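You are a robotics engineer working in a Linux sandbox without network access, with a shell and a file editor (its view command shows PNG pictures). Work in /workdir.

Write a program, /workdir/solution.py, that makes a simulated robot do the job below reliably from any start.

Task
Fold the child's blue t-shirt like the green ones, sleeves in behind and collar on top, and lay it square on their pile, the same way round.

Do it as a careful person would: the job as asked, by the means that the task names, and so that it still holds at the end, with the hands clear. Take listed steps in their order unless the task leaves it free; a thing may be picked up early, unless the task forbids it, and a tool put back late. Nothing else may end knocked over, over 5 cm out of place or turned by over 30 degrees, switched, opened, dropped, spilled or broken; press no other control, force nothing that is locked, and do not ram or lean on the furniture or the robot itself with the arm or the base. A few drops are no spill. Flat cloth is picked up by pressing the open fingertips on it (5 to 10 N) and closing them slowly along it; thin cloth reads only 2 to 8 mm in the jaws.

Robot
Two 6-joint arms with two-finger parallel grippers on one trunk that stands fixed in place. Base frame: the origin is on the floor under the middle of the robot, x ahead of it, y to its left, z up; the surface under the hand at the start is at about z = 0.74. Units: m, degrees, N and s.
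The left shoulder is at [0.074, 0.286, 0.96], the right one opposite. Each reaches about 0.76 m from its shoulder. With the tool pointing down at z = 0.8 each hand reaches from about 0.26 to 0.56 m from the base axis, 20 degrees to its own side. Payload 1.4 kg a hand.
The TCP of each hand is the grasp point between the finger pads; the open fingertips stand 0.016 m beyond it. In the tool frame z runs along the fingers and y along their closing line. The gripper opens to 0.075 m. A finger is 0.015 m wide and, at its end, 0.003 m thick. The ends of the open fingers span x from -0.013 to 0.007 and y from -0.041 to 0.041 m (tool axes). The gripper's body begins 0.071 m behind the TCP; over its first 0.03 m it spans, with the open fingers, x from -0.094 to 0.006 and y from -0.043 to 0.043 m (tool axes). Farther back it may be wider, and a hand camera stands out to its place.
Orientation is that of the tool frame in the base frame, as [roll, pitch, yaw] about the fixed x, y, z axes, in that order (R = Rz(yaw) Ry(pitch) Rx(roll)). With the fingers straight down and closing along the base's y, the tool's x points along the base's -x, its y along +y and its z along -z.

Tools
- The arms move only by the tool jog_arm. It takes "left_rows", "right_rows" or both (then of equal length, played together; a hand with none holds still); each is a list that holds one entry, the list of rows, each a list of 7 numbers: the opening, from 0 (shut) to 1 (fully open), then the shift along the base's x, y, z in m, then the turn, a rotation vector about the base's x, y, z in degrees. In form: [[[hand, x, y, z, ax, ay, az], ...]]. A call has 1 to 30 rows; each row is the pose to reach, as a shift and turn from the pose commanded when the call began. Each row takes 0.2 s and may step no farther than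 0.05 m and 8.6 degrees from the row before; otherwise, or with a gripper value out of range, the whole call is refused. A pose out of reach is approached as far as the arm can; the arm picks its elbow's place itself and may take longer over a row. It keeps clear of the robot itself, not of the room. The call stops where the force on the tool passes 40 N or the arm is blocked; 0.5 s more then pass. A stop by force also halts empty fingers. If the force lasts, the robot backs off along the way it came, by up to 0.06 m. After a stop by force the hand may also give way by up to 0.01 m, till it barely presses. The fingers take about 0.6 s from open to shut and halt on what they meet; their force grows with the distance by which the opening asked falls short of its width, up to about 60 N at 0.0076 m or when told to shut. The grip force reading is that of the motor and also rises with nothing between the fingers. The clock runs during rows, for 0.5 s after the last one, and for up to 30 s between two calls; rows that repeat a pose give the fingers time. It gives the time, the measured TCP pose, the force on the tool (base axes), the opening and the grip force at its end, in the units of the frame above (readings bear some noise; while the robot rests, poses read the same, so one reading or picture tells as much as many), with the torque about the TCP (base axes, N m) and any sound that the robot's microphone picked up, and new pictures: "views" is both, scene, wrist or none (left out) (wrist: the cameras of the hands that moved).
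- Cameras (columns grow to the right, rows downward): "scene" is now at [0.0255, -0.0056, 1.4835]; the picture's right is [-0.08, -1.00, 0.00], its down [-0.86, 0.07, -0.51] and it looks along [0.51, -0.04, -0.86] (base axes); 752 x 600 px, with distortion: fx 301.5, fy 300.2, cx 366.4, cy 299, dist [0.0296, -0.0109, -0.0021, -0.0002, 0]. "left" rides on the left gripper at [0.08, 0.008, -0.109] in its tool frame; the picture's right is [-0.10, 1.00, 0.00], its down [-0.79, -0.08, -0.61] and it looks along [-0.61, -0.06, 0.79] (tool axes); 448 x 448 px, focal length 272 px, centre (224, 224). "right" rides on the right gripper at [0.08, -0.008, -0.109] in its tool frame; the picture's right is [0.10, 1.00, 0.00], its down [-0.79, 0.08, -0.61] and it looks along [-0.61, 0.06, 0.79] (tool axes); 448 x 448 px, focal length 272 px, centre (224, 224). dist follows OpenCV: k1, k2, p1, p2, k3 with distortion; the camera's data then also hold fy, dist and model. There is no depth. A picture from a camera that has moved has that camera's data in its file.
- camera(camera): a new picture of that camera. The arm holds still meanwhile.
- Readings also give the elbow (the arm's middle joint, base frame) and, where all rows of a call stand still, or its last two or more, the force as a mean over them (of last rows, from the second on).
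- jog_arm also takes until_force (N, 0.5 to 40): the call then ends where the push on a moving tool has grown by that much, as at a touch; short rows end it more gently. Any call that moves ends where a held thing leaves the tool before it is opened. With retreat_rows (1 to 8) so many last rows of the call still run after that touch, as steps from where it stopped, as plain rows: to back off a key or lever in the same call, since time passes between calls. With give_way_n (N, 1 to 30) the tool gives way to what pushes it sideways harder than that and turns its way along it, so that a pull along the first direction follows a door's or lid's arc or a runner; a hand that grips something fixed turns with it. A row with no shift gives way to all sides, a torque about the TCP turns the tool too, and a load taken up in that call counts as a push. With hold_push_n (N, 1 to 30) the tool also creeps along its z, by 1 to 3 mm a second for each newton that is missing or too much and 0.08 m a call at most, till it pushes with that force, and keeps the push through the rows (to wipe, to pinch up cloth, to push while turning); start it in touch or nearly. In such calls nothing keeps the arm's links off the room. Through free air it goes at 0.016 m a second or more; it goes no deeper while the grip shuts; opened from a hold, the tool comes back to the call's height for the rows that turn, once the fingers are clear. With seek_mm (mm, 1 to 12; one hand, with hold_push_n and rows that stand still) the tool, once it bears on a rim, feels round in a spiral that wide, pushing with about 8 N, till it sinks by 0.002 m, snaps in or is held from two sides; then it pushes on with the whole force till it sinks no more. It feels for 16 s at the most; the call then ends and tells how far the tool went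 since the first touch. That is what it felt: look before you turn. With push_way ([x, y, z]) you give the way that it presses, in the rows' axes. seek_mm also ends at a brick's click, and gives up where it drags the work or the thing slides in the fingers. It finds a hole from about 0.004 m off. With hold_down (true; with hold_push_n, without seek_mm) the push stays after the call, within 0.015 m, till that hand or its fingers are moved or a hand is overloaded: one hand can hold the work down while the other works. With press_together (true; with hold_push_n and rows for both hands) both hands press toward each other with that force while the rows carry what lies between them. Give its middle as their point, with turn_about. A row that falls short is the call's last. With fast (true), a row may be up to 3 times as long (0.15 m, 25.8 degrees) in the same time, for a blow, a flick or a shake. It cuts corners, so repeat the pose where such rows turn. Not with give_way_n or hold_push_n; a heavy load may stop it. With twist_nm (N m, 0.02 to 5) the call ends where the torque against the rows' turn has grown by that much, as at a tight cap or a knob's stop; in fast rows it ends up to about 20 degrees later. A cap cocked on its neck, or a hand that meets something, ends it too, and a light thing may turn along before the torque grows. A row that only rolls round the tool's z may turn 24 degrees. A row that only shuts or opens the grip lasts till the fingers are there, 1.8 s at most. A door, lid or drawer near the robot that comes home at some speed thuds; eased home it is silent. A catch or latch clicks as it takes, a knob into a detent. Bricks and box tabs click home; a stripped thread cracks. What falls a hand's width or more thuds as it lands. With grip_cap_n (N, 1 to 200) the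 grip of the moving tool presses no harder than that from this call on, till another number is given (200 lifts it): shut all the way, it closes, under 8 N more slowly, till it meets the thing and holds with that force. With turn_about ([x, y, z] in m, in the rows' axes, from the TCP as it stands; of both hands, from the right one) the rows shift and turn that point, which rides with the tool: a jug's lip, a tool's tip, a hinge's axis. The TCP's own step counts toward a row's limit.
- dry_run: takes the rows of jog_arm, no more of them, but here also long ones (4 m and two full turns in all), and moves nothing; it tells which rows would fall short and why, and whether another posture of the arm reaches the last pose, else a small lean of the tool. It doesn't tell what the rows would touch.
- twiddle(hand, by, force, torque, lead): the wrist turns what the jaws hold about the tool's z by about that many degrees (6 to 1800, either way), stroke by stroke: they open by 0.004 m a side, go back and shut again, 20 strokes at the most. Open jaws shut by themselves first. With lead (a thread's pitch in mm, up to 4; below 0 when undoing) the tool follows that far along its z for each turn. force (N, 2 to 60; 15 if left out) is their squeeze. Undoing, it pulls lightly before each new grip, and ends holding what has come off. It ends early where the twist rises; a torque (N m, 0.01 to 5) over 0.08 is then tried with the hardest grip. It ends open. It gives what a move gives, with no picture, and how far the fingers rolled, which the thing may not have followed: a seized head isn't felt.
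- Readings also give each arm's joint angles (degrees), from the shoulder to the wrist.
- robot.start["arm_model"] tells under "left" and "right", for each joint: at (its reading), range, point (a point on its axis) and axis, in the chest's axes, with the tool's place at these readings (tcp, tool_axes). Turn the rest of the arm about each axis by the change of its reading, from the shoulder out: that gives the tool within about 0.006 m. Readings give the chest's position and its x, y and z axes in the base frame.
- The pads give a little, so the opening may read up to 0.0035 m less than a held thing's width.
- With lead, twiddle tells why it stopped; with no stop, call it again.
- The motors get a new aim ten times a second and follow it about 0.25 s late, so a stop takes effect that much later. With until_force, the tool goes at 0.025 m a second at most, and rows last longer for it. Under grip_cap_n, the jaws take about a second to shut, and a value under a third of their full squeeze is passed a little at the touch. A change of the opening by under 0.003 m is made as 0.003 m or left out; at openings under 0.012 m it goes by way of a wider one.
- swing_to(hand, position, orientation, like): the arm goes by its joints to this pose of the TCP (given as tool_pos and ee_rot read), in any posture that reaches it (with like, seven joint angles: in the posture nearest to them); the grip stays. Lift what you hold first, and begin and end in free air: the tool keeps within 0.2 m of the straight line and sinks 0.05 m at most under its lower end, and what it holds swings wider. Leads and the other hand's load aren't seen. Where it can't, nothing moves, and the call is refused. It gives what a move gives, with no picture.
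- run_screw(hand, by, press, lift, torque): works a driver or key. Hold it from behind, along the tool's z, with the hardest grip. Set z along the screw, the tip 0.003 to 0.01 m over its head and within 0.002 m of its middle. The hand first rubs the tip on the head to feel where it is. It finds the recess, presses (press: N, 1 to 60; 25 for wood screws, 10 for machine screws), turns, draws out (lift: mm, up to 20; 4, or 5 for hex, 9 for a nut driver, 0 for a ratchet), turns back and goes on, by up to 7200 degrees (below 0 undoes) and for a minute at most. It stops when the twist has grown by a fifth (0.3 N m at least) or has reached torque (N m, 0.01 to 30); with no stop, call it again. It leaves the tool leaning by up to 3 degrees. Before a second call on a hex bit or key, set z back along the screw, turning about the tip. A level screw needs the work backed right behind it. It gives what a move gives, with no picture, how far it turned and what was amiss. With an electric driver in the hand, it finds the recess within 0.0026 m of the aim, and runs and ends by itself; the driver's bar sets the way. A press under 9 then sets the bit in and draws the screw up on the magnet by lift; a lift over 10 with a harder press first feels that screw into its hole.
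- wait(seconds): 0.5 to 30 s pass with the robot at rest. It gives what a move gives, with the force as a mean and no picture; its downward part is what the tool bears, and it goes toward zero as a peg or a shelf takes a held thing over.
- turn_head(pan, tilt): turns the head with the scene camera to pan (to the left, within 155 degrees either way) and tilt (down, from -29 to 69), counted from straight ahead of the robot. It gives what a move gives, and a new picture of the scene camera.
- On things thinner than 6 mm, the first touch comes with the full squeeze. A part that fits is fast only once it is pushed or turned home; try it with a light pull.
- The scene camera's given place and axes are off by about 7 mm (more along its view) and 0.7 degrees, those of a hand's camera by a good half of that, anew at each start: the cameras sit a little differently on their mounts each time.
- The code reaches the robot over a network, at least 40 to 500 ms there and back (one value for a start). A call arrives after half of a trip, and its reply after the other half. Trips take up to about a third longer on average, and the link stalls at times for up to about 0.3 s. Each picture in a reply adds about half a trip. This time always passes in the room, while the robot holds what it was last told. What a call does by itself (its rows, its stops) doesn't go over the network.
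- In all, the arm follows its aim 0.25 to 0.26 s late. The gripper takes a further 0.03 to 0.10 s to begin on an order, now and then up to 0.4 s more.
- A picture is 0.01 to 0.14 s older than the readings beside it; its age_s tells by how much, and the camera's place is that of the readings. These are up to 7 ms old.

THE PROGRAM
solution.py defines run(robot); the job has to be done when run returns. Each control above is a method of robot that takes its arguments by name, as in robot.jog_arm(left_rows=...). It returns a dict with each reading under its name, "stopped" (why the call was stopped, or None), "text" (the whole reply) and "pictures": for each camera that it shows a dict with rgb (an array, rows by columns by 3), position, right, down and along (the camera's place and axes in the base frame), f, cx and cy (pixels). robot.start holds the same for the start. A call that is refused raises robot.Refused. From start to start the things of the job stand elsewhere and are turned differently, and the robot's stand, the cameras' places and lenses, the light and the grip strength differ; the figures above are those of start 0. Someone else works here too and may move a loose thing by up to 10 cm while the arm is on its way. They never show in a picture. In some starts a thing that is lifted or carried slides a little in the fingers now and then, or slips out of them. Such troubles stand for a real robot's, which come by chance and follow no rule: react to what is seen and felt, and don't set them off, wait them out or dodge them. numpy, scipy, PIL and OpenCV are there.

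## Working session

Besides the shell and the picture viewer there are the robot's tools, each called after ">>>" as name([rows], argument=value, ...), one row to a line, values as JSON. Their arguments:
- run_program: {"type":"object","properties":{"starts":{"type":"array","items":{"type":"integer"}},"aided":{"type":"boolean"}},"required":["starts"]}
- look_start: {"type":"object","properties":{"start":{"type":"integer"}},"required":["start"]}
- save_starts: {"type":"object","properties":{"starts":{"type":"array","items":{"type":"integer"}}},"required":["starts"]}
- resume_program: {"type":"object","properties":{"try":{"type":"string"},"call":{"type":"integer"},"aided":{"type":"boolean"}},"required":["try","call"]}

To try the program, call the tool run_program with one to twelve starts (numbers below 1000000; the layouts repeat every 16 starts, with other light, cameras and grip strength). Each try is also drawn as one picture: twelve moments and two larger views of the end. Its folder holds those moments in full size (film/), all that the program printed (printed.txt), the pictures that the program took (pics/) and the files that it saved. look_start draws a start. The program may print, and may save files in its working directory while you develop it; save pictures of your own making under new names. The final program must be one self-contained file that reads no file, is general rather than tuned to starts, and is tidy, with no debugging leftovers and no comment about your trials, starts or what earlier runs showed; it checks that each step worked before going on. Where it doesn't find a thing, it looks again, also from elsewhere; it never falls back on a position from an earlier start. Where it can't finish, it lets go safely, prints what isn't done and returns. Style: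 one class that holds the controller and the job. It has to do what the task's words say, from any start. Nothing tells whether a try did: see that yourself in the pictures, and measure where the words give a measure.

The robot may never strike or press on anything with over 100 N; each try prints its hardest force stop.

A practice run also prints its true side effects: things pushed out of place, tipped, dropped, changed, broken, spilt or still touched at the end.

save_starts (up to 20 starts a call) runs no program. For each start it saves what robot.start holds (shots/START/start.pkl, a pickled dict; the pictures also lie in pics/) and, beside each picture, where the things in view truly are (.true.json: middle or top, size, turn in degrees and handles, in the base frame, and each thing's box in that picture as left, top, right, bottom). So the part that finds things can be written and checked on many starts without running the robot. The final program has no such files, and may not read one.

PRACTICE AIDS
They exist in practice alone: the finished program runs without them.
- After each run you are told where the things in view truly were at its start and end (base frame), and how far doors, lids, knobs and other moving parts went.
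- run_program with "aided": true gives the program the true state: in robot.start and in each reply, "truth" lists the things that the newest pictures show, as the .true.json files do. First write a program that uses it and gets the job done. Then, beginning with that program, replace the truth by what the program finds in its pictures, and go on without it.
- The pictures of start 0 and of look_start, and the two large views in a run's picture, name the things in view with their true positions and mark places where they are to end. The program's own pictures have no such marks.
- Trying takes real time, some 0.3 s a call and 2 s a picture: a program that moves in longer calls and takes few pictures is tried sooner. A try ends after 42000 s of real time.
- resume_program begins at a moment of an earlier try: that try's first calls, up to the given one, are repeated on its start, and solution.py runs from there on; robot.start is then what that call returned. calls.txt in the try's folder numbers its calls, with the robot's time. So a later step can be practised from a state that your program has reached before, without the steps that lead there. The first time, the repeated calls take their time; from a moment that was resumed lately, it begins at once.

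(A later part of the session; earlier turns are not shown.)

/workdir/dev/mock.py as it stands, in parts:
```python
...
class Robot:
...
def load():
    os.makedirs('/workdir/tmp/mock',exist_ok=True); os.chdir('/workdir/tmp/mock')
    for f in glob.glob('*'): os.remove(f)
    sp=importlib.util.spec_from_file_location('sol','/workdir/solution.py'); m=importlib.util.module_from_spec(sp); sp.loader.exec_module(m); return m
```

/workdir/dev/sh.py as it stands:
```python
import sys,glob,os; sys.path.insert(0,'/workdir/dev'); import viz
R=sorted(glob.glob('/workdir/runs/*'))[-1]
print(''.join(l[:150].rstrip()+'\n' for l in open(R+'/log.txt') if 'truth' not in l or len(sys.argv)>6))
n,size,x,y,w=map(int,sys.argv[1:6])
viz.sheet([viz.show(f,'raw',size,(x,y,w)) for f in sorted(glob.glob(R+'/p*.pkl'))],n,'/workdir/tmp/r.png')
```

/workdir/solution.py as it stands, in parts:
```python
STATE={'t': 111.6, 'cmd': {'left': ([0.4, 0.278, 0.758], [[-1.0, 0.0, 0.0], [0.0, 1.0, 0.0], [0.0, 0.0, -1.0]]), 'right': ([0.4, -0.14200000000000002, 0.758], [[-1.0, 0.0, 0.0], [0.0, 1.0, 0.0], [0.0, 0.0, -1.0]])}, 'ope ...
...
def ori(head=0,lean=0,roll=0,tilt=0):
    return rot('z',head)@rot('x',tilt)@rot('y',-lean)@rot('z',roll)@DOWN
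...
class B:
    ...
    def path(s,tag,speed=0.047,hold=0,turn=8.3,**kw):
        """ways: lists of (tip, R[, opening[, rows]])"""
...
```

View /workdir/tmp/r.png

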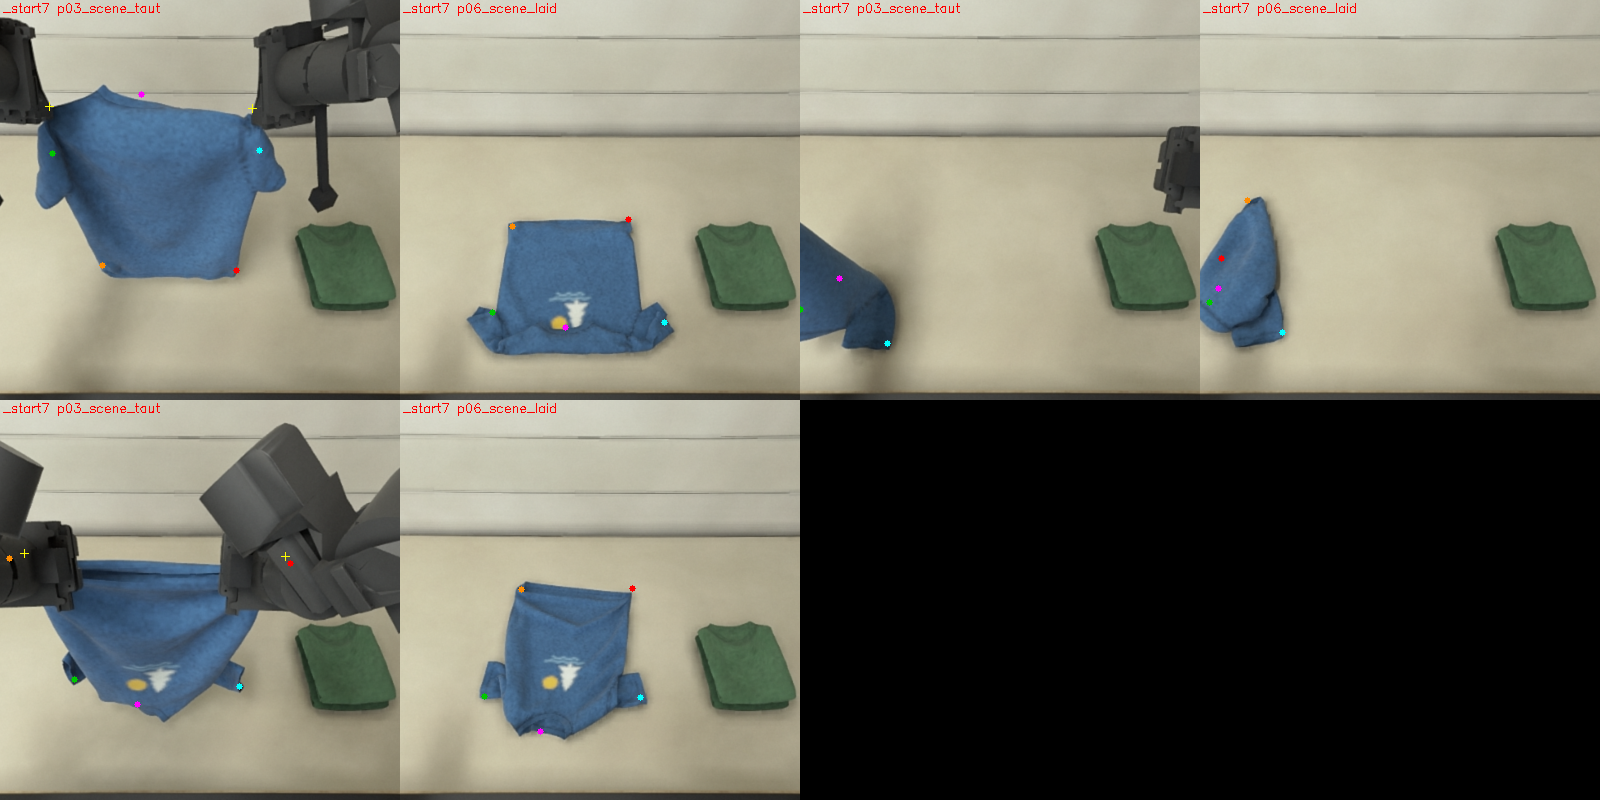

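```bash
mkdir -p /workdir/src; cd /workdir/src; cat > a_head.py <<'E'
"""Folds the blue t-shirt and lays it on the pile of green ones."""
import cv2
import numpy as np
from scipy.optimize import least_squares
from scipy.spatial.transform import Rotation

HANDS = ("left", "right")
SIDE = {"left": 1, "right": -1}
OTHER = {"left": "right", "right": "left"}
ARM_BASE = {"left": np.array([0.06, 0.3]), "right": np.array([0.06, -0.3])}
TABLE = 0.74
UP = np.array([0.0, 0.0, 1.0])
FINGERTIP = np.array([-0.003, 0.0, 0.016])
WRIST = np.array([-0.044, 0.0, -0.1663])
JAW = 0.075
# Balls (tool frame, radius) that cover fingers, gripper body, wrist and hand camera.
HAND_BALLS = np.array([
    [-0.004, 0, 0.004, 0.018], [-0.02, 0, -0.04, 0.04], [-0.044, 0, -0.085, 0.06],
    [-0.044, 0, -0.13, 0.035], [-0.044, 0, -0.166, 0.04], [0.085, 0, -0.112, 0.025],
    [0.04, 0, -0.12, 0.012]])


def norm(v):
    return np.linalg.norm(v, axis=-1)


def unit(degrees):
    return np.array([np.cos(np.radians(degrees)), np.sin(np.radians(degrees))])


def bearing(v):
    return np.degrees(np.arctan2(v[1], v[0]))


def wrap(degrees, period=360):
    return (degrees + period / 2) % period - period / 2


def at(p, z):
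    return np.array([p[0], p[1], z])


def turn(axis, degrees):
    return Rotation.from_rotvec(np.multiply(axis, degrees), degrees=True).as_matrix()


def tool(heading=0.0, lean=0.0, roll=0.0):
    """Fingers down, leant toward the heading; with no roll they close across it."""
    return turn(UP, heading) @ turn([0, 1, 0], -lean) @ turn(UP, roll) @ np.diag([-1.0, 1, -1])


def project(cam, points):
    d = np.asarray(points, float) - cam["position"]
    z = np.maximum(d @ np.array(cam["along"]), 1e-3)
    x, y = d @ np.array(cam["right"]) / z, d @ np.array(cam["down"]) / z
    if "dist" in cam:
        k1, k2, p1, p2, k3 = cam["dist"]
        r2 = np.minimum(x * x + y * y, 4)
        g = 1 + k1 * r2 + k2 * r2 ** 2 + k3 * r2 ** 3
        x, y = (x * g + 2 * p1 * x * y + p2 * (r2 + 2 * x * x),
                y * g + p1 * (r2 + 2 * y * y) + 2 * p2 * x * y)
    return np.stack([cam["cx"] + cam["f"] * x, cam["cy"] + cam.get("fy", cam["f"]) * y], -1)


def on_plane(cam, pixels, z):
    lens = np.array([[cam["f"], 0, cam["cx"]], [0, cam.get("fy", cam["f"]), cam["cy"]], [0, 0, 1.0]])
    xy = cv2.undistortPoints(np.asarray(pixels, float).reshape(-1, 1, 2), lens,
                             np.array(cam.get("dist", np.zeros(5)), float)).reshape(-1, 2)
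    ray = xy[:, :1] * cam["right"] + xy[:, 1:] * cam["down"] + cam["along"]
    length = (z - cam["position"][2]) / np.minimum(ray[:, 2], -0.05)
    return (cam["position"] + ray * length[:, None])[:, :2]


class ShirtFolder:
    """Controller and job."""

    def __init__(self, robot):
        self.robot = robot
        self.reading = robot.start
        self.opening = {hand: 1.0 for hand in HANDS}
        self.tip_offset = {hand: np.zeros(3) for hand in HANDS}
        self.camera_error = np.zeros(6)
        self.aim = {}
        for hand in HANDS:
            self.adopt(hand)
        self.table = self.pile = None

E
cat > b_arms.py <<'E'
    # ---------------------------------------------------------------- arm model

    @staticmethod
    def azimuth(hand, p):
        return bearing(np.asarray(p)[:2] - ARM_BASE[hand])

    def joints(self, hand, tip, frame):
        """The six joint angles for a fingertip pose, and how far the arm is stretched."""
        wrist = tip + frame @ (WRIST - FINGERTIP)
        swing = self.azimuth(hand, wrist)
        out, across, z = at(unit(swing), 0), at(unit(swing + 90), 0), frame[:, 2]
        yaw = np.degrees(np.arcsin(np.clip(z @ across, -1, 1)))
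        pitch = np.arctan2(z @ out, -z[2])
        r = norm(wrist[:2] - ARM_BASE[hand]) - 0.02 - 0.074 * np.sin(pitch)
        h = wrist[2] - 0.96 + 0.074 * np.cos(pitch)
        stretch, upper, fore = np.hypot(r, h), 0.264, 0.2522
        d, line = np.clip(stretch, 0.05, upper + fore - 1e-6), np.arctan2(r, h)
        shoulder = np.degrees(line - np.arccos((upper ** 2 + d * d - fore ** 2) / (2 * upper * d)))
        elbow = np.degrees(line + np.arccos((fore ** 2 + d * d - upper ** 2) / (2 * fore * d))) + 13.76 - shoulder
        axis = -out * np.cos(pitch) - UP * np.sin(pitch)
        roll = np.degrees(np.arctan2(axis @ frame[:, 1] * -1, axis @ frame[:, 0]))
        return np.array([swing, shoulder, elbow, 180 - np.degrees(pitch) - shoulder - elbow, yaw, roll]), stretch

    def slack(self, hand, tip, frame):
        """About how many degrees a pose lies inside the arm's limits."""
        q, stretch = self.joints(hand, tip, frame)
        return min((0.512 - stretch) * 500, 140 - abs(q[0]), 118 - q[1], q[1] + 88, 170 - q[2],
                   88 - abs(q[3]), 80 - abs(q[4]), 118 - abs(q[5]))

    def leant(self, hand, tip, frame, margin=4, heading=None):
        """The frame, leant (outward, or toward a heading) no more than it takes to reach the tip."""
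        axis = at(unit((self.azimuth(hand, tip) if heading is None else heading) - 90), 0)
        best, most = frame, -np.inf
        for lean in sorted(range(-60, 111, 2), key=lambda a: abs(a - 0.1)):
            candidate = turn(axis, lean) @ frame
            slack = self.slack(hand, tip, candidate)
            if slack >= margin:
                return candidate
            if slack > most:
                best, most = candidate, slack
        return best

    def balls(self, hand, tip, frame):
        """Balls that cover the hand and the arm."""
        q, _ = self.joints(hand, tip, frame)
        out = at(unit(q[0]), 0)

        def link(degrees):
            return out * np.sin(np.radians(degrees)) + UP * np.cos(np.radians(degrees))

        shoulder = at(ARM_BASE[hand], 0.96) + 0.02 * out
        elbow = shoulder + 0.264 * link(q[1])
        crook = elbow + 0.06 * link(q[1] + q[2] - 90)
        wrist = crook + 0.245 * link(q[1] + q[2])
        centres = tip + (HAND_BALLS[:, :3] - FINGERTIP) @ frame.T
        arm = [(centres[4] + 0.045 * link(q[1:4].sum() - 90), 0.04), (wrist, 0.048), (elbow, 0.05),
               ((elbow + shoulder) / 2, 0.04)] + [(wrist + (crook - wrist) * k / 4, 0.04) for k in (1, 2, 3, 4)]
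        return np.r_[np.c_[centres, HAND_BALLS[:, 3]], [[*centre, radius] for centre, radius in arm]]

    def clearance(self, poses):
        """The least room between the arms, the robot's mounting plate and the table."""
        left, right = (self.balls(hand, *poses.get(hand, self.aim[hand])[:2]) for hand in HANDS)
        both = np.r_[left[1:9], right[1:9]]
        arms = (norm(left[:, None, :3] - right[None, :, :3]) - left[:, None, 3] - right[None, :, 3]).min()
        plate = norm(np.maximum(np.abs(both[:, :3] - [0, 0, 0.87]) - [0.15, 0.41, 0.015], 0)) - both[:, 3]
        rear = np.r_[left[4:9], right[4:9]]
        return min(arms - 0.02, plate.min(), (rear[:, 2] - rear[:, 3]).min() - TABLE)

    # ---------------------------------------------------------------- moving

    def frame(self, hand):
        return Rotation.from_euler("xyz", self.reading[hand + "_ee_rot"], degrees=True).as_matrix()

    def tip(self, hand):
        return np.array(self.reading[hand + "_tool_pos"]) + self.frame(hand) @ FINGERTIP + self.tip_offset[hand]

    def holds(self, hand):
        return self.reading[hand + "_gripper_width"] > 0.0008

    def adopt(self, hand):
        self.aim[hand] = (self.tip(hand), self.frame(hand))

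    def rows(self, ways, step=0.047):
        """Cuts ways, lists of (tip, frame[, opening[, rows]]) for each hand, into reachable rows."""
        def between(a, b, share):
            change = Rotation.from_matrix(b[1] @ a[1].T).as_rotvec(degrees=True)
            return a[0] + (b[0] - a[0]) * share, turn(change, share) @ a[1], b[2]

        def count(a, b):
            shift = norm(b[0] - a[0] - (b[1] - a[1]) @ FINGERTIP)
            change = np.degrees(Rotation.from_matrix(b[1] @ a[1].T).magnitude())
            return int(np.ceil(max(shift / step, change / 8.3, 1)))

        rows = [{hand: (*self.aim[hand], self.opening[hand]) for hand in ways}]
        for stage in zip(*ways.values()):
            start, goal, least = rows[-1], {}, 1
            for hand, (tip, frame, *more) in zip(ways, stage):
                opening = more[0] if more and more[0] is not None else start[hand][2]
                goal[hand] = (np.asarray(tip, float), self.leant(hand, tip, frame, 2), opening)
                least = max([least] + more[1:])
            n = max([least] + [count(start[hand], goal[hand]) for hand in ways])
            for k in range(1, n + 1):
                last, row = rows[-1], {}
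                for hand in ways:
                    tip, frame, opening = between(start[hand], goal[hand], k / n)
                    row[hand] = (tip, self.leant(hand, tip, frame, 1), opening)
                m = max(count(last[hand], row[hand]) for hand in ways)
                rows += [{hand: between(last[hand], row[hand], j / m) for hand in ways} for j in range(1, m + 1)]
        return rows[1:]

    def move(self, ways, step=0.047):
        """Plays the ways; tells whether the arms got through them."""
        rows = self.rows(ways, step)
        for first in range(0, len(rows), 30):
            batch, orders = rows[first:first + 30], {}
            for hand in ways:
                tip0, frame0 = self.aim[hand]
                orders[hand + "_rows"] = [[
                    [float(opening), *(tip - tip0 - (frame - frame0) @ FINGERTIP).tolist(),
                     *Rotation.from_matrix(frame @ frame0.T).as_rotvec(degrees=True).tolist()]
                    for tip, frame, opening in (row[hand] for row in batch)]]
                self.aim[hand], self.opening[hand] = batch[-1][hand][:2], batch[-1][hand][2]
            self.reading = self.robot.jog_arm(**orders)
            short = "out of reach" in self.reading["text"] and any(
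                norm(self.tip(hand) - self.aim[hand][0]) > 0.03 for hand in ways)
            if self.reading["stopped"] or short:
                for hand in ways:
                    self.adopt(hand)
                return False
        return True

    @staticmethod
    def rest_pose(hand):
        return np.array([0.2, 0.55 * SIDE[hand], 0.98]), tool(60 * SIDE[hand], 10)

    def way_to_rest(self, hand, tip, frame):
        return [(at(tip, max(tip[2] + 0.01, 0.87)), frame), self.rest_pose(hand)]

    def rest(self, *hands):
        """Takes the hands up and out of the scene camera's view."""
        for _ in range(3):
            hands = [hand for hand in hands if norm(self.tip(hand) - self.rest_pose(hand)[0]) > 0.03]
            if hands:
                self.move({hand: self.way_to_rest(hand, *self.aim[hand]) for hand in hands})

    def grip_pose(self, hand, p, heading, z=TABLE):
        """A pose at p with both fingertips level, closing across the heading."""
        return at(p, z), self.leant(hand, at(p, z + 0.03), tool(heading), 5, heading)

    def way_to(self, hand, tip, frame, opening):
        here = self.aim[hand][0]
        return [(at((here + 2 * tip) / 3, max(0.89, tip[2] + 0.1)), frame, opening),
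                (tip + 0.07 * UP, frame), (tip + 0.02 * UP, frame)]

    def pinch(self, poses, opening=0.5, push=6.0):
        """Presses the open fingertips on the cloth and shuts them slowly along it."""
        if not self.move({hand: self.way_to(hand, *pose, opening) for hand, pose in poses.items()}):
            return False
        ways = {}
        for hand, (tip, frame) in poses.items():
            depth = push * norm(tip[:2] - ARM_BASE[hand]) / 170
            low = tip - at(unit(self.azimuth(hand, tip)) * 0.6 * depth, depth - 0.003)
            ways[hand] = [(low, frame, None, 2), (low + 0.0025 * UP, frame)] + [
                (low + 0.0025 * UP * (k % 2), frame, opening * max(k, 0) / 6) for k in range(6, -2, -1)]
        return self.move(ways) and all(self.holds(hand) for hand in poses)

    def let_go(self, sweeps, opening=0.22):
        """Opens a little, strokes the cloth's edge flat along each hand's sweep and goes to rest."""
        ways = {}
        for hand, sweep in sweeps.items():
            tip, frame = self.aim[hand]
            end = tip + at(sweep, 0.002)
            ways[hand] = [(tip, frame, opening, 2), (end, frame, None, 2)] + self.way_to_rest(hand, end, frame)
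        self.move(ways)
        self.rest(*sweeps)

E
cat > /workdir/dev/devtools.py <<'E'

import time, pickle, sys
np.set_printoptions(precision=3,suppress=True,linewidth=160)
def print(*a,**k):
    with open('log.txt','a') as f: f.write(' '.join(map(str,a))+'\n')
class Tap:
    """logs calls, keeps pictures and state"""
    def __init__(s,robot): s.r=robot; s.start=robot.start; s.Refused=robot.Refused; s.n=0; s.t0=time.time(); s.job=None; s.tag=''
    def who(s):
        f=sys._getframe(2); names=[]
        while f and len(names)<2:
            if f.f_code.co_name not in('move','<dictcomp>','look','photo'): names.append(f.f_code.co_name)
            f=f.f_back
        return names
    def jog_arm(s,**k):
        rep=s.r.jog_arm(**k); j=s.job; j.reading=rep
        o=f"{'<'.join(s.who())} t={rep['t']:.1f} w={time.time()-s.t0:.0f}"+(f" STOP={rep['stopped']}" if rep['stopped'] else '')
        for h in HANDS:
            if h+'_rows' in k: o+=f" |{h[0]} {j.tip(h)} e{np.round(1000*(j.tip(h)-j.aim[h][0])).astype(int)} F{np.round(rep[h+'_force']).astype(int)} w{rep[h+'_gripper_width']*1000:.1f}"
        print(o)
        for l in rep['text'].split('\n'):
            if not l.startswith(('t:','left_','right_','chest','head pan','left joints','right joints','truth','stopped')): print('     >',l[:200])
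        s.dump(rep['t']); return rep
    def dump(s,t):
        d={k:v for k,v in vars(s.job).items() if k not in('robot','reading','cam','background')}
        with open('state.pkl','ab') as f: pickle.dump((t,d),f)
    def camera(s,camera):
        rep=s.r.camera(camera=camera); j=s.job; s.n+=1; c=rep['pictures'][camera]
        if camera=='scene' and hasattr(j,'corrected'): c=j.corrected(c,j.camera_error)
        tr=rep.get('truth',[]); tr=tr['things'] if isinstance(tr,dict) else tr
        pickle.dump(dict(c,truth=tr,tips={h:j.tip(h) for h in HANDS},Rs={h:j.frame(h) for h in HANDS},open=dict(j.opening),table=j.table,pile=j.pile),open(f'p{s.n:02d}_{camera}_{s.tag or s.who()[0]}.pkl','wb')); s.tag=''
        s.truth=tr
        for t in tr:
            if 'blue' in t['name']: s.K=np.array(t['own_corners']+[t['neck']]); s.blue=t; print(f'   pic{s.n} truth',s.K.tolist(),t['lies_open'],t['top_z'])
        s.dump(j.reading['t']); return rep
    def __getattr__(s,k): return getattr(s.r,k)
def begin(robot,cls):
    tap=Tap(robot); j=tap.job=cls(tap)
    if 'STATE' in globals(): vars(j).update(pickle.loads(bytes.fromhex(STATE)))
    return j
def snap(j,tag,cam='scene'):
    j.robot.tag=tag; c=j.robot.camera(cam)['pictures'][cam]
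    return j.corrected(c,j.camera_error) if cam=='scene' else c
def check(j,ways,tag=''):
    rows=j.rows(ways); print('   check',tag,len(rows),'clear',round(min(j.clearance(r) for r in rows),3),'slack',[round(min(j.slack(h,*r[h][:2]) for r in rows)) for h in ways])
E
cat > /workdir/dev/mk2.py <<'E'
"""mk2.py EXPERIMENT [TRY CALL]: builds solution.py from src + devtools + experiment"""
import sys,glob,pickle,os,numpy as np
src=''.join(open(f).read() for f in sorted(glob.glob('/workdir/src/[a-y]_*.py'))); head=''
if len(sys.argv)>2:
    tr,call=sys.argv[2:4]; D=f'/workdir/runs/{tr}/'
    t=[float(l.split()[1]) for l in open(D+'calls.txt') if l.split()[0]==call][0]
    if os.path.exists(D+'state.pkl'):
        S=[]; f=open(D+'state.pkl','rb')
        while f.peek(1): S.append(pickle.load(f))
        ts=max(s[0] for s in S if s[0]<=t+0.06); d=[s for s in S if s[0]==ts][-1][1]
    else:
        st=min((eval(l) for l in open(D+'state.txt')),key=lambda s:abs(s['t']-t)); ts=st['t']
        d=dict(aim={h:tuple(map(np.array,v)) for h,v in st['cmd'].items()},opening=st['open'],camera_error=np.array(st['fix']),tip_offset={h:np.array(v) for h,v in st['off'].items()})
    print('resume',t,ts); head=f'STATE={pickle.dumps(d).hex()!r}\n'
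open('/workdir/solution.py','w').write(head+src+open('/workdir/dev/devtools.py').read()+open('/workdir/dev/'+sys.argv[1]).read())
E
cd /workdir; python3 - <<'E'
import sys,pickle,numpy as np; sys.path.insert(0,'dev'); import base
exec(open('src/a_head.py').read()+open('src/b_arms.py').read())
class R: start=pickle.load(open('shots/0/start.pkl','rb'))
j=ShirtFolder(R)
for h,t,a in (('left',[.5,.1,.8],(-20,30,40)),('right',[.4,-.1,.9],(20,10,-70))):
    print(j.joints(h,np.array(t),tool(*a))[0],base.joints(h,np.array(t),base.ori(*a))[0])
E
```

```text
[-21.521  34.808 102.423  12.778   0.76  -41.317] [-21.521  34.808 102.423  12.778   0.76  -41.317]
[25.115 20.412 95.381 54.247 -0.887 75.038] [25.115 20.412 95.381 54.247 -0.887 75.038]
```

```bash
cd /workdir; grep -h truth runs/021_start7/log.txt; cat runs/021_start7/calls.txt | tail -20; cat > src/c_sight.py <<'E'
    # ---------------------------------------------------------------- seeing

    @staticmethod
    def corrected(cam, error):
        twist = Rotation.from_rotvec(error[3:]).as_matrix()
        return dict(cam, position=cam["position"] + error[:3],
                    **{axis: twist @ cam[axis] for axis in ("right", "down", "along")})

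    def look(self):
        return self.corrected(self.robot.camera(camera="scene")["pictures"]["scene"], self.camera_error)

    @staticmethod
    def channels(cam):
        return np.moveaxis(cv2.GaussianBlur(cam["rgb"].astype(np.float32), (0, 0), 0.7), 2, 0)

    def blue(self, cam):
        r, g, b = self.channels(cam)
        return (b - r > 0.12 * (b + r) + 3) & (b > g)

    def green(self, cam):
        r, g, b = self.channels(cam)
        mask = (g - r > 0.07 * (g + r) + 2) & (g - b > 0.07 * (g + b) + 2)
        return cv2.morphologyEx(mask.astype(np.uint8), cv2.MORPH_OPEN, np.ones((3, 3), np.uint8)) > 0

    @staticmethod
    def contour(mask):
        """The border of the largest patch in pixels, or None."""
        found, _ = cv2.findContours(mask.astype(np.uint8), cv2.RETR_EXTERNAL, cv2.CHAIN_APPROX_NONE)
        largest = max(found, key=cv2.contourArea, default=None)
        return largest[:, 0] if largest is not None and cv2.contourArea(largest) > 300 else None

    def outline(self, cam, z=TABLE + 0.005):
        border = self.contour(self.blue(cam))
        return None if border is None else on_plane(cam, border, z)

E
cat > dev/f1.py <<'E'
def frame(O):
    F=O[O[:,0]>O[:,0].max()-0.2]
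    l=F[np.argmax(F@[1,1])]; r=F[np.argmax(F@[1,-1])]; N=O[O[:,0]<O[:,0].min()+0.012]; n=(N[np.argmax(N[:,1])]+N[np.argmin(N[:,1])])/2
    o=(l+r)/2; L=norm(o-n); V=(o-n)/L
    return n,V,np.array([-V[1],V[0]]),L
def arc(p,q,top,z0,z1,n):
    for k in range(1,n+1):
        a=np.pi*k/n; f=(1-np.cos(a))/2; yield f,at(p+(q-p)*f,z0+(z1-z0)*f+top*np.sin(a))
def edgefold(j,h,p,q,hd,top,end,sweep):
    pose=j.grip_pose(h,p,hd)
    if not j.pinch({h:pose}): print('NO GRIP')
    w={h:[(t,j.leant(h,t,tool(hd),4,hd)) for f,t in arc(p,q,top,TABLE+0.01,end,6)]}; check(j,w)
    j.move(w,0.035); j.let_go({h:(q-p)/norm(q-p)*sweep})
def run(robot):
    j=begin(robot,ShirtFolder)
    cam=snap(j,'flat'); O=j.outline(cam); n,V,U,L=frame(O); hd=bearing(V); print(n,V,L)
    half=0.088
    for h in HANDS:
        sd=SIDE[h]; O=j.outline(cam); Q=np.c_[(O-n)@U*sd,(O-n)@V]; W=lambda u,v:n+U*sd*u+V*v
        F=Q[Q[:,1]<0.22]; S=F[np.argmax(F@[1,-0.35])]; print('sleeve',S)
        edgefold(j,h,W(S[0]-0.008,S[1]+0.005),W(2*half-(S[0]-0.02)+0.012,S[1]+0.005),hd,0.075,0.758,0.035)
        cam=snap(j,'sleeve'); O=j.outline(cam); Q=np.c_[(O-n)@U*sd,(O-n)@V]
        F=Q[Q[:,1]>L-0.08]; su,sv=F[np.argmax(F@[1,0.6])]; print('hem',su,sv)
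        edgefold(j,h,W(su-0.005,sv-0.015),W(2*half-(su-0.018)+0.012,sv-0.01),hd,0.03,0.754,0.03)
        cam=snap(j,'side')
E
cat > dev/chk2.py <<'E'
import sys,pickle,glob; sys.path.insert(0,'/workdir/dev'); import mock,numpy as np
from scipy.spatial.transform import Rotation as Rot
pic=pickle.load(open(sys.argv[1],'rb')); m=mock.load(); r=mock.Robot(int(sys.argv[2]),lambda s,c:pic)
if hasattr(m,'STATE'):
    d=pickle.loads(bytes.fromhex(m.STATE)); e=d['camera_error']
    Q=Rot.from_rotvec(-e[3:]).as_matrix(); pic=dict(pic,position=pic['position']-e[:3],**{k:Q@pic[k] for k in('right','down','along')})
    for h in ('left','right'):
        p,R=d['aim'][h]; r.st[h+'_tool_pos']=list(p-R@m.FINGERTIP-d['tip_offset'][h]); r.st[h+'_ee_rot']=list(Rot.from_matrix(R).as_euler('xyz',degrees=True))
    r.start=r.st
m.run(r); print(''.join(l for l in open('log.txt') if '|' not in l and 'truth' not in l),'ok',r.st['t'])
E
```

```text
   pic1 truth [[0.704, -0.118, 0.751], [0.688, 0.174, 0.749], [0.394, 0.285, 0.743], [0.395, -0.155, 0.741], [0.303, 0.072, 0.742]] 0.91 0.767
   pic2 truth [[0.702, -0.116, 0.751], [0.666, 0.172, 0.746], [0.383, 0.051, 0.762], [0.395, -0.154, 0.741], [0.301, 0.072, 0.742]] 0.76 0.772
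   pic3 truth [[0.704, -0.114, 0.751], [0.663, 0.081, 0.753], [0.39, 0.053, 0.762], [0.395, -0.154, 0.741], [0.301, 0.072, 0.742]] 0.73 0.784
   pic4 truth [[0.708, -0.099, 0.756], [0.663, 0.081, 0.753], [0.392, 0.048, 0.76], [0.436, 0.055, 0.751], [0.3, 0.065, 0.742]] 0.6 0.783
51 111.6 s jog_arm
52 111.8 s camera
53 112.8 s jog_arm
54 116.9 s jog_arm
55 117.1 s camera
56 120.5 s jog_arm
57 123.4 s jog_arm
58 126.5 s jog_arm
59 131.2 s jog_arm
60 131.4 s camera
61 135.4 s jog_arm
62 138.3 s jog_arm
63 140.4 s jog_arm
64 145.3 s jog_arm
65 145.5 s camera
66 148.9 s jog_arm
67 151.8 s jog_arm
68 154.9 s jog_arm
69 161.2 s jog_arm
70 161.4 s camera
```

```bash
cd /workdir; python3 dev/mk2.py f1.py 021_start7 55; python3 dev/chk2.py /workdir/runs/021_start7/p01_scene_flat.pkl 7
```

```text
resume 117.1 116.9
[0.304 0.066] [ 0.996 -0.087] 0.3990130376647156
sleeve [0.233 0.075]
   check  11 clear 0.119 slack [32]
hem 0.14178319036404013 0.3945156322640944
   check  6 clear 0.02 slack [5]
sleeve [0.226 0.102]
   check  11 clear 0.108 slack [6]
hem 0.14448957485223696 0.4002246150356816
   check  6 clear -0.007 slack [5]
 ok 56.80000000000001
```

```bash
cd /workdir; python3 - <<'E'
s=open('src/b_arms.py').read()
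old=s[s.index('    def grip_pose('):s.index('    def way_to(self')]
new='''    def grip_pose(self, hand, p, heading, z=TABLE):
        """A pose at p with both fingertips level, closing across the heading as nearly as the arm allows."""
        tip, own = at(p, z), self.azimuth(hand, p)
        for share in np.linspace(1, 0, 6):
            way = own + share * wrap(heading - own, 180)
            frame = self.leant(hand, tip + 0.02 * UP, tool(way), 5, way)
            camera = tip + frame @ (HAND_BALLS[5, :3] - FINGERTIP)
            if self.slack(hand, tip, frame) > 2 and camera[2] - HAND_BALLS[5, 3] > TABLE + 0.003:
                return tip, frame
        return None

'''
open('src/b_arms.py','w').write(s.replace(old,new))
s=open('src/a_head.py').read(); open('src/a_head.py','w').write(s.replace('-0.112, 0.025]','-0.112, 0.022]'))
s=open('dev/f1.py').read(); open('dev/f1.py','w').write(s.replace("(t,j.leant(h,t,tool(hd),4,hd))","(t,j.leant(h,t,tool(hd),4))"))
E
python3 dev/mk2.py f1.py 021_start7 55; python3 dev/chk2.py /workdir/runs/021_start7/p01_scene_flat.pkl 7
```

```text
resume 117.1 116.9
[0.304 0.066] [ 0.996 -0.087] 0.3990130376647156
sleeve [0.233 0.075]
   check  11 clear 0.122 slack [32]
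hem 0.14178319036404013 0.3945156322640944
   check  6 clear 0.03 slack [4]
sleeve [0.226 0.102]
   check  11 clear 0.118 slack [6]
hem 0.14448957485223696 0.4002246150356816
   check  7 clear 0.02 slack [5]
 ok 56.80000000000001
```

>>> resume_program(try="021_start7", call=55, aided=true)

```text
start 7: the program ran to its end; ended at 177 s after 21 calls; force stops 0; side effects: none; picture: runs/022_start7/film.png
truly, at the start (base frame, m): blue t-shirt middle [0.445, -0.035, 0.766], its own corners (two of the hem, then the upper outer ends) [[0.462, -0.044, 0.741], [0.435, 0.018, 0.741], [0.417, 0.056, 0.745], [0.503, -0.116, 0.741]], the middle of its top edge [0.458, 0.079, 0.741], 24% lying open; folded green t-shirt middle [0.48, -0.357, 0.771], turned -86.0 degrees; folded green t-shirt middle [0.481, -0.352, 0.75], turned -89.0 degrees
truly, at the end (base frame, m): blue t-shirt middle [0.494, 0.05, 0.748], its own corners (two of the hem, then the upper outer ends) [[0.712, -0.022, 0.753], [0.675, 0.085, 0.751], [0.394, 0.04, 0.747], [0.428, 0.067, 0.754]], the middle of its top edge [0.303, 0.071, 0.742], 58% lying open; folded green t-shirt middle [0.48, -0.357, 0.771], turned -86.0 degrees; folded green t-shirt middle [0.481, -0.352, 0.75], turned -89.0 degrees
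```

```bash
cd /workdir; python3 dev/sh.py 3 500 240 130 260 1
```

```text
   pic1 truth [[0.704, -0.118, 0.751], [0.688, 0.174, 0.749], [0.394, 0.285, 0.743], [0.395, -0.155, 0.741], [0.303, 0.072, 0.742]] 0.91 0.767
[0.304 0.066] [ 0.996 -0.087] 0.3972566606734543
sleeve [0.233 0.075]
pinch<edgefold t=120.8 w=3 |l [0.407 0.285 0.763] e[4 2 3] F[1 0 3] w37.6
pinch<edgefold t=123.7 w=20 |l [0.402 0.283 0.742] e[ 6 -1  9] F[0 0 4] w3.0
   check  11 clear 0.122 slack [32]
edgefold<run t=126.8 w=40 |l [0.386 0.039 0.76 ] e[5 4 2] F[-7  5  1] w2.7
let_go<edgefold t=131.8 w=50 |l [0.203 0.558 0.979] e[ 3  8 -1] F[2 4 2] w16.7
   pic2 truth [[0.702, -0.116, 0.751], [0.665, 0.172, 0.746], [0.381, 0.041, 0.748], [0.394, -0.152, 0.741], [0.3, 0.072, 0.742]] 0.75 0.767
hem 0.14842137256607904 0.35553206609975097
pinch<edgefold t=136.1 w=55 |l [0.658 0.182 0.76 ] e[2 3 0] F[ 0 -1  1] w37.6
pinch<edgefold t=138.9 w=83 |l [0.662 0.18  0.745] e[19 -2 21] F[0 0 4] w2.3
   check  6 clear 0.05 slack [4]
edgefold<run t=141.2 w=103 |l [0.658 0.1   0.759] e[5 6 5] F[-12   4   1] w2.3
let_go<edgefold t=146.4 w=121 |l [0.201 0.552 0.98 ] e[1 2 0] F[-2 -5 -4] w16.3
   pic3 truth [[0.704, -0.114, 0.75], [0.67, 0.084, 0.752], [0.391, 0.042, 0.747], [0.394, -0.152, 0.741], [0.3, 0.072, 0.742]] 0.73 0.771
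sleeve [0.221 0.097]
pinch<edgefold t=150.1 w=124 |r [ 0.384 -0.155  0.759] e[-3  0 -1] F[ 0 -1  2] w37.6
pinch<edgefold t=153.0 w=141 |r [ 0.382 -0.153  0.74 ] e[2 5 7] F[-2  0  5] w2.3
   check  11 clear 0.12 slack [5]
edgefold<run t=156.1 w=164 |r [0.409 0.066 0.757] e[ 2 -5 -1] F[-4 -5  2] w2.3
let_go<edgefold t=161.4 w=178 |r [ 0.197 -0.553  0.975] e[-3 -3 -5] F[-3  6 -4] w16.0
   pic4 truth [[0.704, -0.104, 0.755], [0.67, 0.084, 0.752], [0.391, 0.041, 0.747], [0.421, 0.07, 0.754], [0.301, 0.072, 0.742]] 0.6 0.772
hem 0.13633499365229448 0.3996985345373784
pinch<edgefold t=165.9 w=185 |r [ 0.675 -0.103  0.757] e[-1 -4 -3] F[ 9  4 -2] w37.2
pinch<edgefold t=168.8 w=206 |r [ 0.683 -0.095  0.751] e[21  8 28] F[-4 -2  5] w3.4
   check  7 clear 0.025 slack [4]
edgefold<run t=170.9 w=222 |r [ 0.687 -0.044  0.754] e[ 1 -7  0] F[-4 -2  1] w2.3
let_go<edgefold t=176.2 w=239 |r [ 0.196 -0.55   0.974] e[-4  0 -6] F[ 0  0 -1] w16.3
   pic5 truth [[0.712, -0.022, 0.753], [0.675, 0.085, 0.751], [0.394, 0.04, 0.747], [0.428, 0.067, 0.754], [0.303, 0.071, 0.742]] 0.58 0.771
```

View /workdir/tmp/r.png

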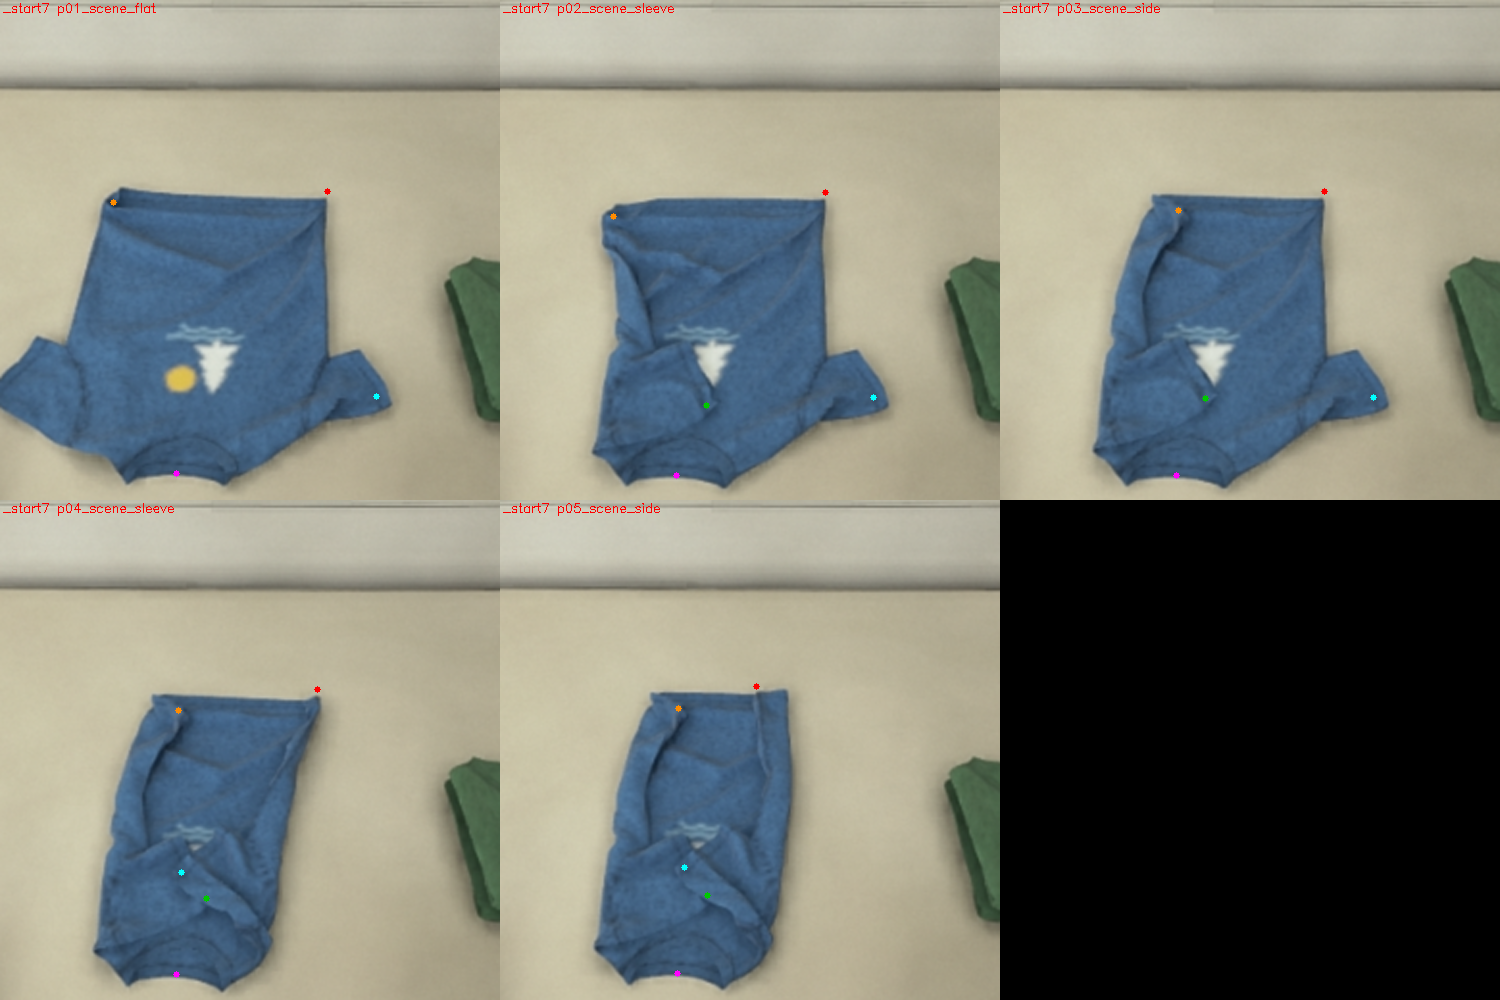

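```bash
cd /workdir; cat > dev/f2.py <<'E'
def arc(p,q,top,z0,z1,n):
    for k in range(1,n+1):
        a=np.pi*k/n; f=(1-np.cos(a))/2; yield f,at(p+(q-p)*f,z0+(z1-z0)*f+top*np.sin(a))
def strip(O):
    c=O.mean(0); best=None
    for a in np.arange(-30,30.1,1):
        V=unit(a); U=unit(a+90); u=O@U; v=O@V; w=np.percentile(u,[12,88])
        if best is None or w[1]-w[0]<best[0]: best=(w[1]-w[0],a,w.mean(),v.min(),v.max())
    w,a,u,v0,v1=best
    return unit(a+90)*u+unit(a)*v0,unit(a),unit(a+90),v1-v0,w
def run(robot):
    j=begin(robot,ShirtFolder)
    cam=snap(j,'strip'); O=j.outline(cam,0.748); n,V,U,L,w=strip(O); hd=bearing(V); print(n,V,L,w)
    P={}; ways={}
    for h in HANDS:
        sd=SIDE[h]; d=(V+U*sd)/2**.5; c=O[np.argmax(O@d)]; P[h]=j.grip_pose(h,c-d*0.012,hd-45*sd); print(h,c,j.joints(h,*P[h])[0])
    print('clear',j.clearance(P))
    if not j.pinch(P,0.5): print('NO GRIP')
    for h in HANDS: snap(j,'pinched',h)
    gap=abs((P['left'][0]-P['right'][0])[:2]@U)+0.004
    for h in HANDS:
        sd=SIDE[h]; p=P[h][0][:2]; q=n+V*0.065+U*sd*gap/2; h0=bearing(P[h][1][:2,2])
        ways[h]=[(t,j.leant(h,t,tool(h0+(hd-100*sd-h0)*min(1,f*1.3),28))) for f,t in arc(p,q,0.14,TABLE+0.012,0.768,8)]
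    check(j,ways)
    j.move({h:w[:4] for h,w in ways.items()},0.04); snap(j,'mid'); j.move({h:w[4:] for h,w in ways.items()},0.04)
    for h in HANDS: snap(j,'down',h)
    j.let_go({h:-V*0.035 for h in HANDS},0.25)
    snap(j,'packet')
E
tail -2 runs/022_start7/calls.txt; python3 dev/mk2.py f2.py 022_start7 76; python3 dev/chk2.py /workdir/runs/022_start7/p05_scene_side.pkl 7
```

```text
75 176.2 s jog_arm
76 176.4 s camera
resume 176.4 176.2Traceback (most recent call last):
  File "/workdir/dev/chk2.py", line 10, in <module>
    m.run(r); print(''.join(l for l in open('log.txt') if '|' not in l and 'truth' not in l),'ok',r.st['t'])
    ~~~~~^^^
  File "/workdir/solution.py", line 367, in run
    sd=SIDE[h]; d=(V+U*sd)/2**.5; c=O[np.argmax(O@d)]; P[h]=j.grip_pose(h,c-d*0.012,hd-45*sd); print(h,c,j.joints(h,*P[h])[0])
                                                                                                         ~~~~~~~~^^^^^^^^^
TypeError: Value after * must be an iterable, not NoneType
```

```bash
cd /workdir; python3 - <<'E'
s=open('dev/f2.py').read()
s=s.replace("P[h]=j.grip_pose(h,c-d*0.012,hd-45*sd); print(h,c,","P[h]=next(g for k in range(9) if (g:=j.grip_pose(h,c-d*0.012-V*0.004*k,hd-45*sd))); print(h,c,P[h][0],")
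open('dev/f2.py','w').write(s)
E
python3 dev/mk2.py f2.py 022_start7 76; python3 dev/chk2.py /workdir/runs/022_start7/p05_scene_side.pkl 7
```

```text
resume 176.4 176.2
[0.287 0.073] [ 0.995 -0.105] 0.433043403790675 0.2024852807995028
left [0.703 0.12 ] [0.694 0.112 0.74 ] [-12.837  75.217  46.416  15.039 -17.265  17.466]
right [ 0.709 -0.057] [ 0.686 -0.047  0.74 ] [20.249 78.096 40.916 15.619  8.583 -8.381]
clear 0.0036143689889502895
   check  18 clear 0.031 slack [7, 5]
 ok 19.3
```

>>> resume_program(try="022_start7", call=76, aided=true)

```text
start 7: the program ran to its end; ended at 198 s after 12 calls; force stops 0; side effects: none; picture: runs/023_start7/film.png
truly, at the start (base frame, m): blue t-shirt middle [0.445, -0.035, 0.766], its own corners (two of the hem, then the upper outer ends) [[0.462, -0.044, 0.741], [0.435, 0.018, 0.741], [0.417, 0.056, 0.745], [0.503, -0.116, 0.741]], the middle of its top edge [0.458, 0.079, 0.741], 24% lying open; folded green t-shirt middle [0.48, -0.357, 0.771], turned -86.0 degrees; folded green t-shirt middle [0.481, -0.352, 0.75], turned -89.0 degrees
truly, at the end (base frame, m): blue t-shirt middle [0.404, 0.055, 0.753], its own corners (two of the hem, then the upper outer ends) [[0.29, 0.02, 0.775], [0.302, 0.139, 0.752], [0.396, 0.033, 0.747], [0.43, 0.06, 0.754]], the middle of its top edge [0.304, 0.064, 0.742], 30% lying open; folded green t-shirt middle [0.48, -0.357, 0.771], turned -86.0 degrees; folded green t-shirt middle [0.481, -0.352, 0.75], turned -89.0 degrees
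```

```bash
cd /workdir; python3 dev/sh.py 4 440 240 130 260 1
```

```text
   pic1 truth [[0.712, -0.022, 0.753], [0.675, 0.085, 0.751], [0.394, 0.04, 0.747], [0.428, 0.067, 0.754], [0.303, 0.071, 0.742]] 0.58 0.771
[0.287 0.073] [ 0.995 -0.105] 0.43305758117618287 0.20275059151574823
left [0.703 0.12 ] [0.694 0.112 0.74 ] [-12.835  75.211  46.429  15.032 -17.266  17.466]
right [ 0.709 -0.057] [ 0.686 -0.046  0.74 ] [20.25  78.101 40.905 15.624  8.582 -8.38 ]
clear 0.0036143689889502895
pinch<run t=181.8 w=6 |l [0.698 0.115 0.76 ] e[4 3 0] F[2 0 2] w37.2 |r [ 0.687 -0.048  0.761] e[ 1 -1  1] F[4 1 2] w37.2
pinch<run t=184.7 w=31 |l [0.7   0.112 0.747] e[19 -4 25] F[ 5 -1  0] w2.3 |r [ 0.693 -0.044  0.752] e[20  8 30] F[5 2 1] w2.7
   pic2 truth [[0.725, -0.027, 0.754], [0.689, 0.097, 0.757], [0.404, 0.036, 0.747], [0.437, 0.064, 0.754], [0.311, 0.064, 0.742]] 0.58 0.77
   pic3 truth [[0.725, -0.027, 0.754], [0.689, 0.097, 0.757], [0.404, 0.036, 0.747], [0.437, 0.064, 0.754], [0.311, 0.064, 0.742]] 0.58 0.77
   check  18 clear 0.031 slack [7, 5]
run<<module> t=188.1 w=67 |l [0.53  0.132 0.897] e[ 3  2 -3] F[-6  0 -3] w2.3 |r [ 0.515 -0.03   0.896] e[ 1  0 -4] F[ 3  1 -2] w2.3
   pic4 truth [[0.542, -0.019, 0.878], [0.515, 0.11, 0.903], [0.404, 0.037, 0.747], [0.437, 0.065, 0.754], [0.311, 0.063, 0.742]] 0.32 0.914
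run<<module> t=190.9 w=97 |l [0.368 0.148 0.772] e[8 1 4] F[-3  0  2] w2.3 |r [ 0.347 -0.012  0.768] e[3 3 0] F[-1 -1  3] w2.3
   pic5 truth [[0.365, 0.009, 0.773], [0.353, 0.133, 0.784], [0.404, 0.037, 0.747], [0.436, 0.065, 0.754], [0.311, 0.063, 0.742]] 0.29 0.792
   pic6 truth [[0.365, 0.009, 0.773], [0.353, 0.133, 0.784], [0.404, 0.037, 0.747], [0.436, 0.065, 0.754], [0.311, 0.063, 0.742]] 0.29 0.792
let_go<run t=198.0 w=133 |l [0.205 0.55  0.981] e[5 0 1] F[ 0 -3  0] w18.2 |r [ 0.198 -0.55   0.975] e[-2  0 -5] F[-2  4 -4] w18.2
   pic7 truth [[0.29, 0.02, 0.775], [0.302, 0.139, 0.752], [0.396, 0.033, 0.747], [0.43, 0.06, 0.754], [0.304, 0.064, 0.742]] 0.3 0.785
```

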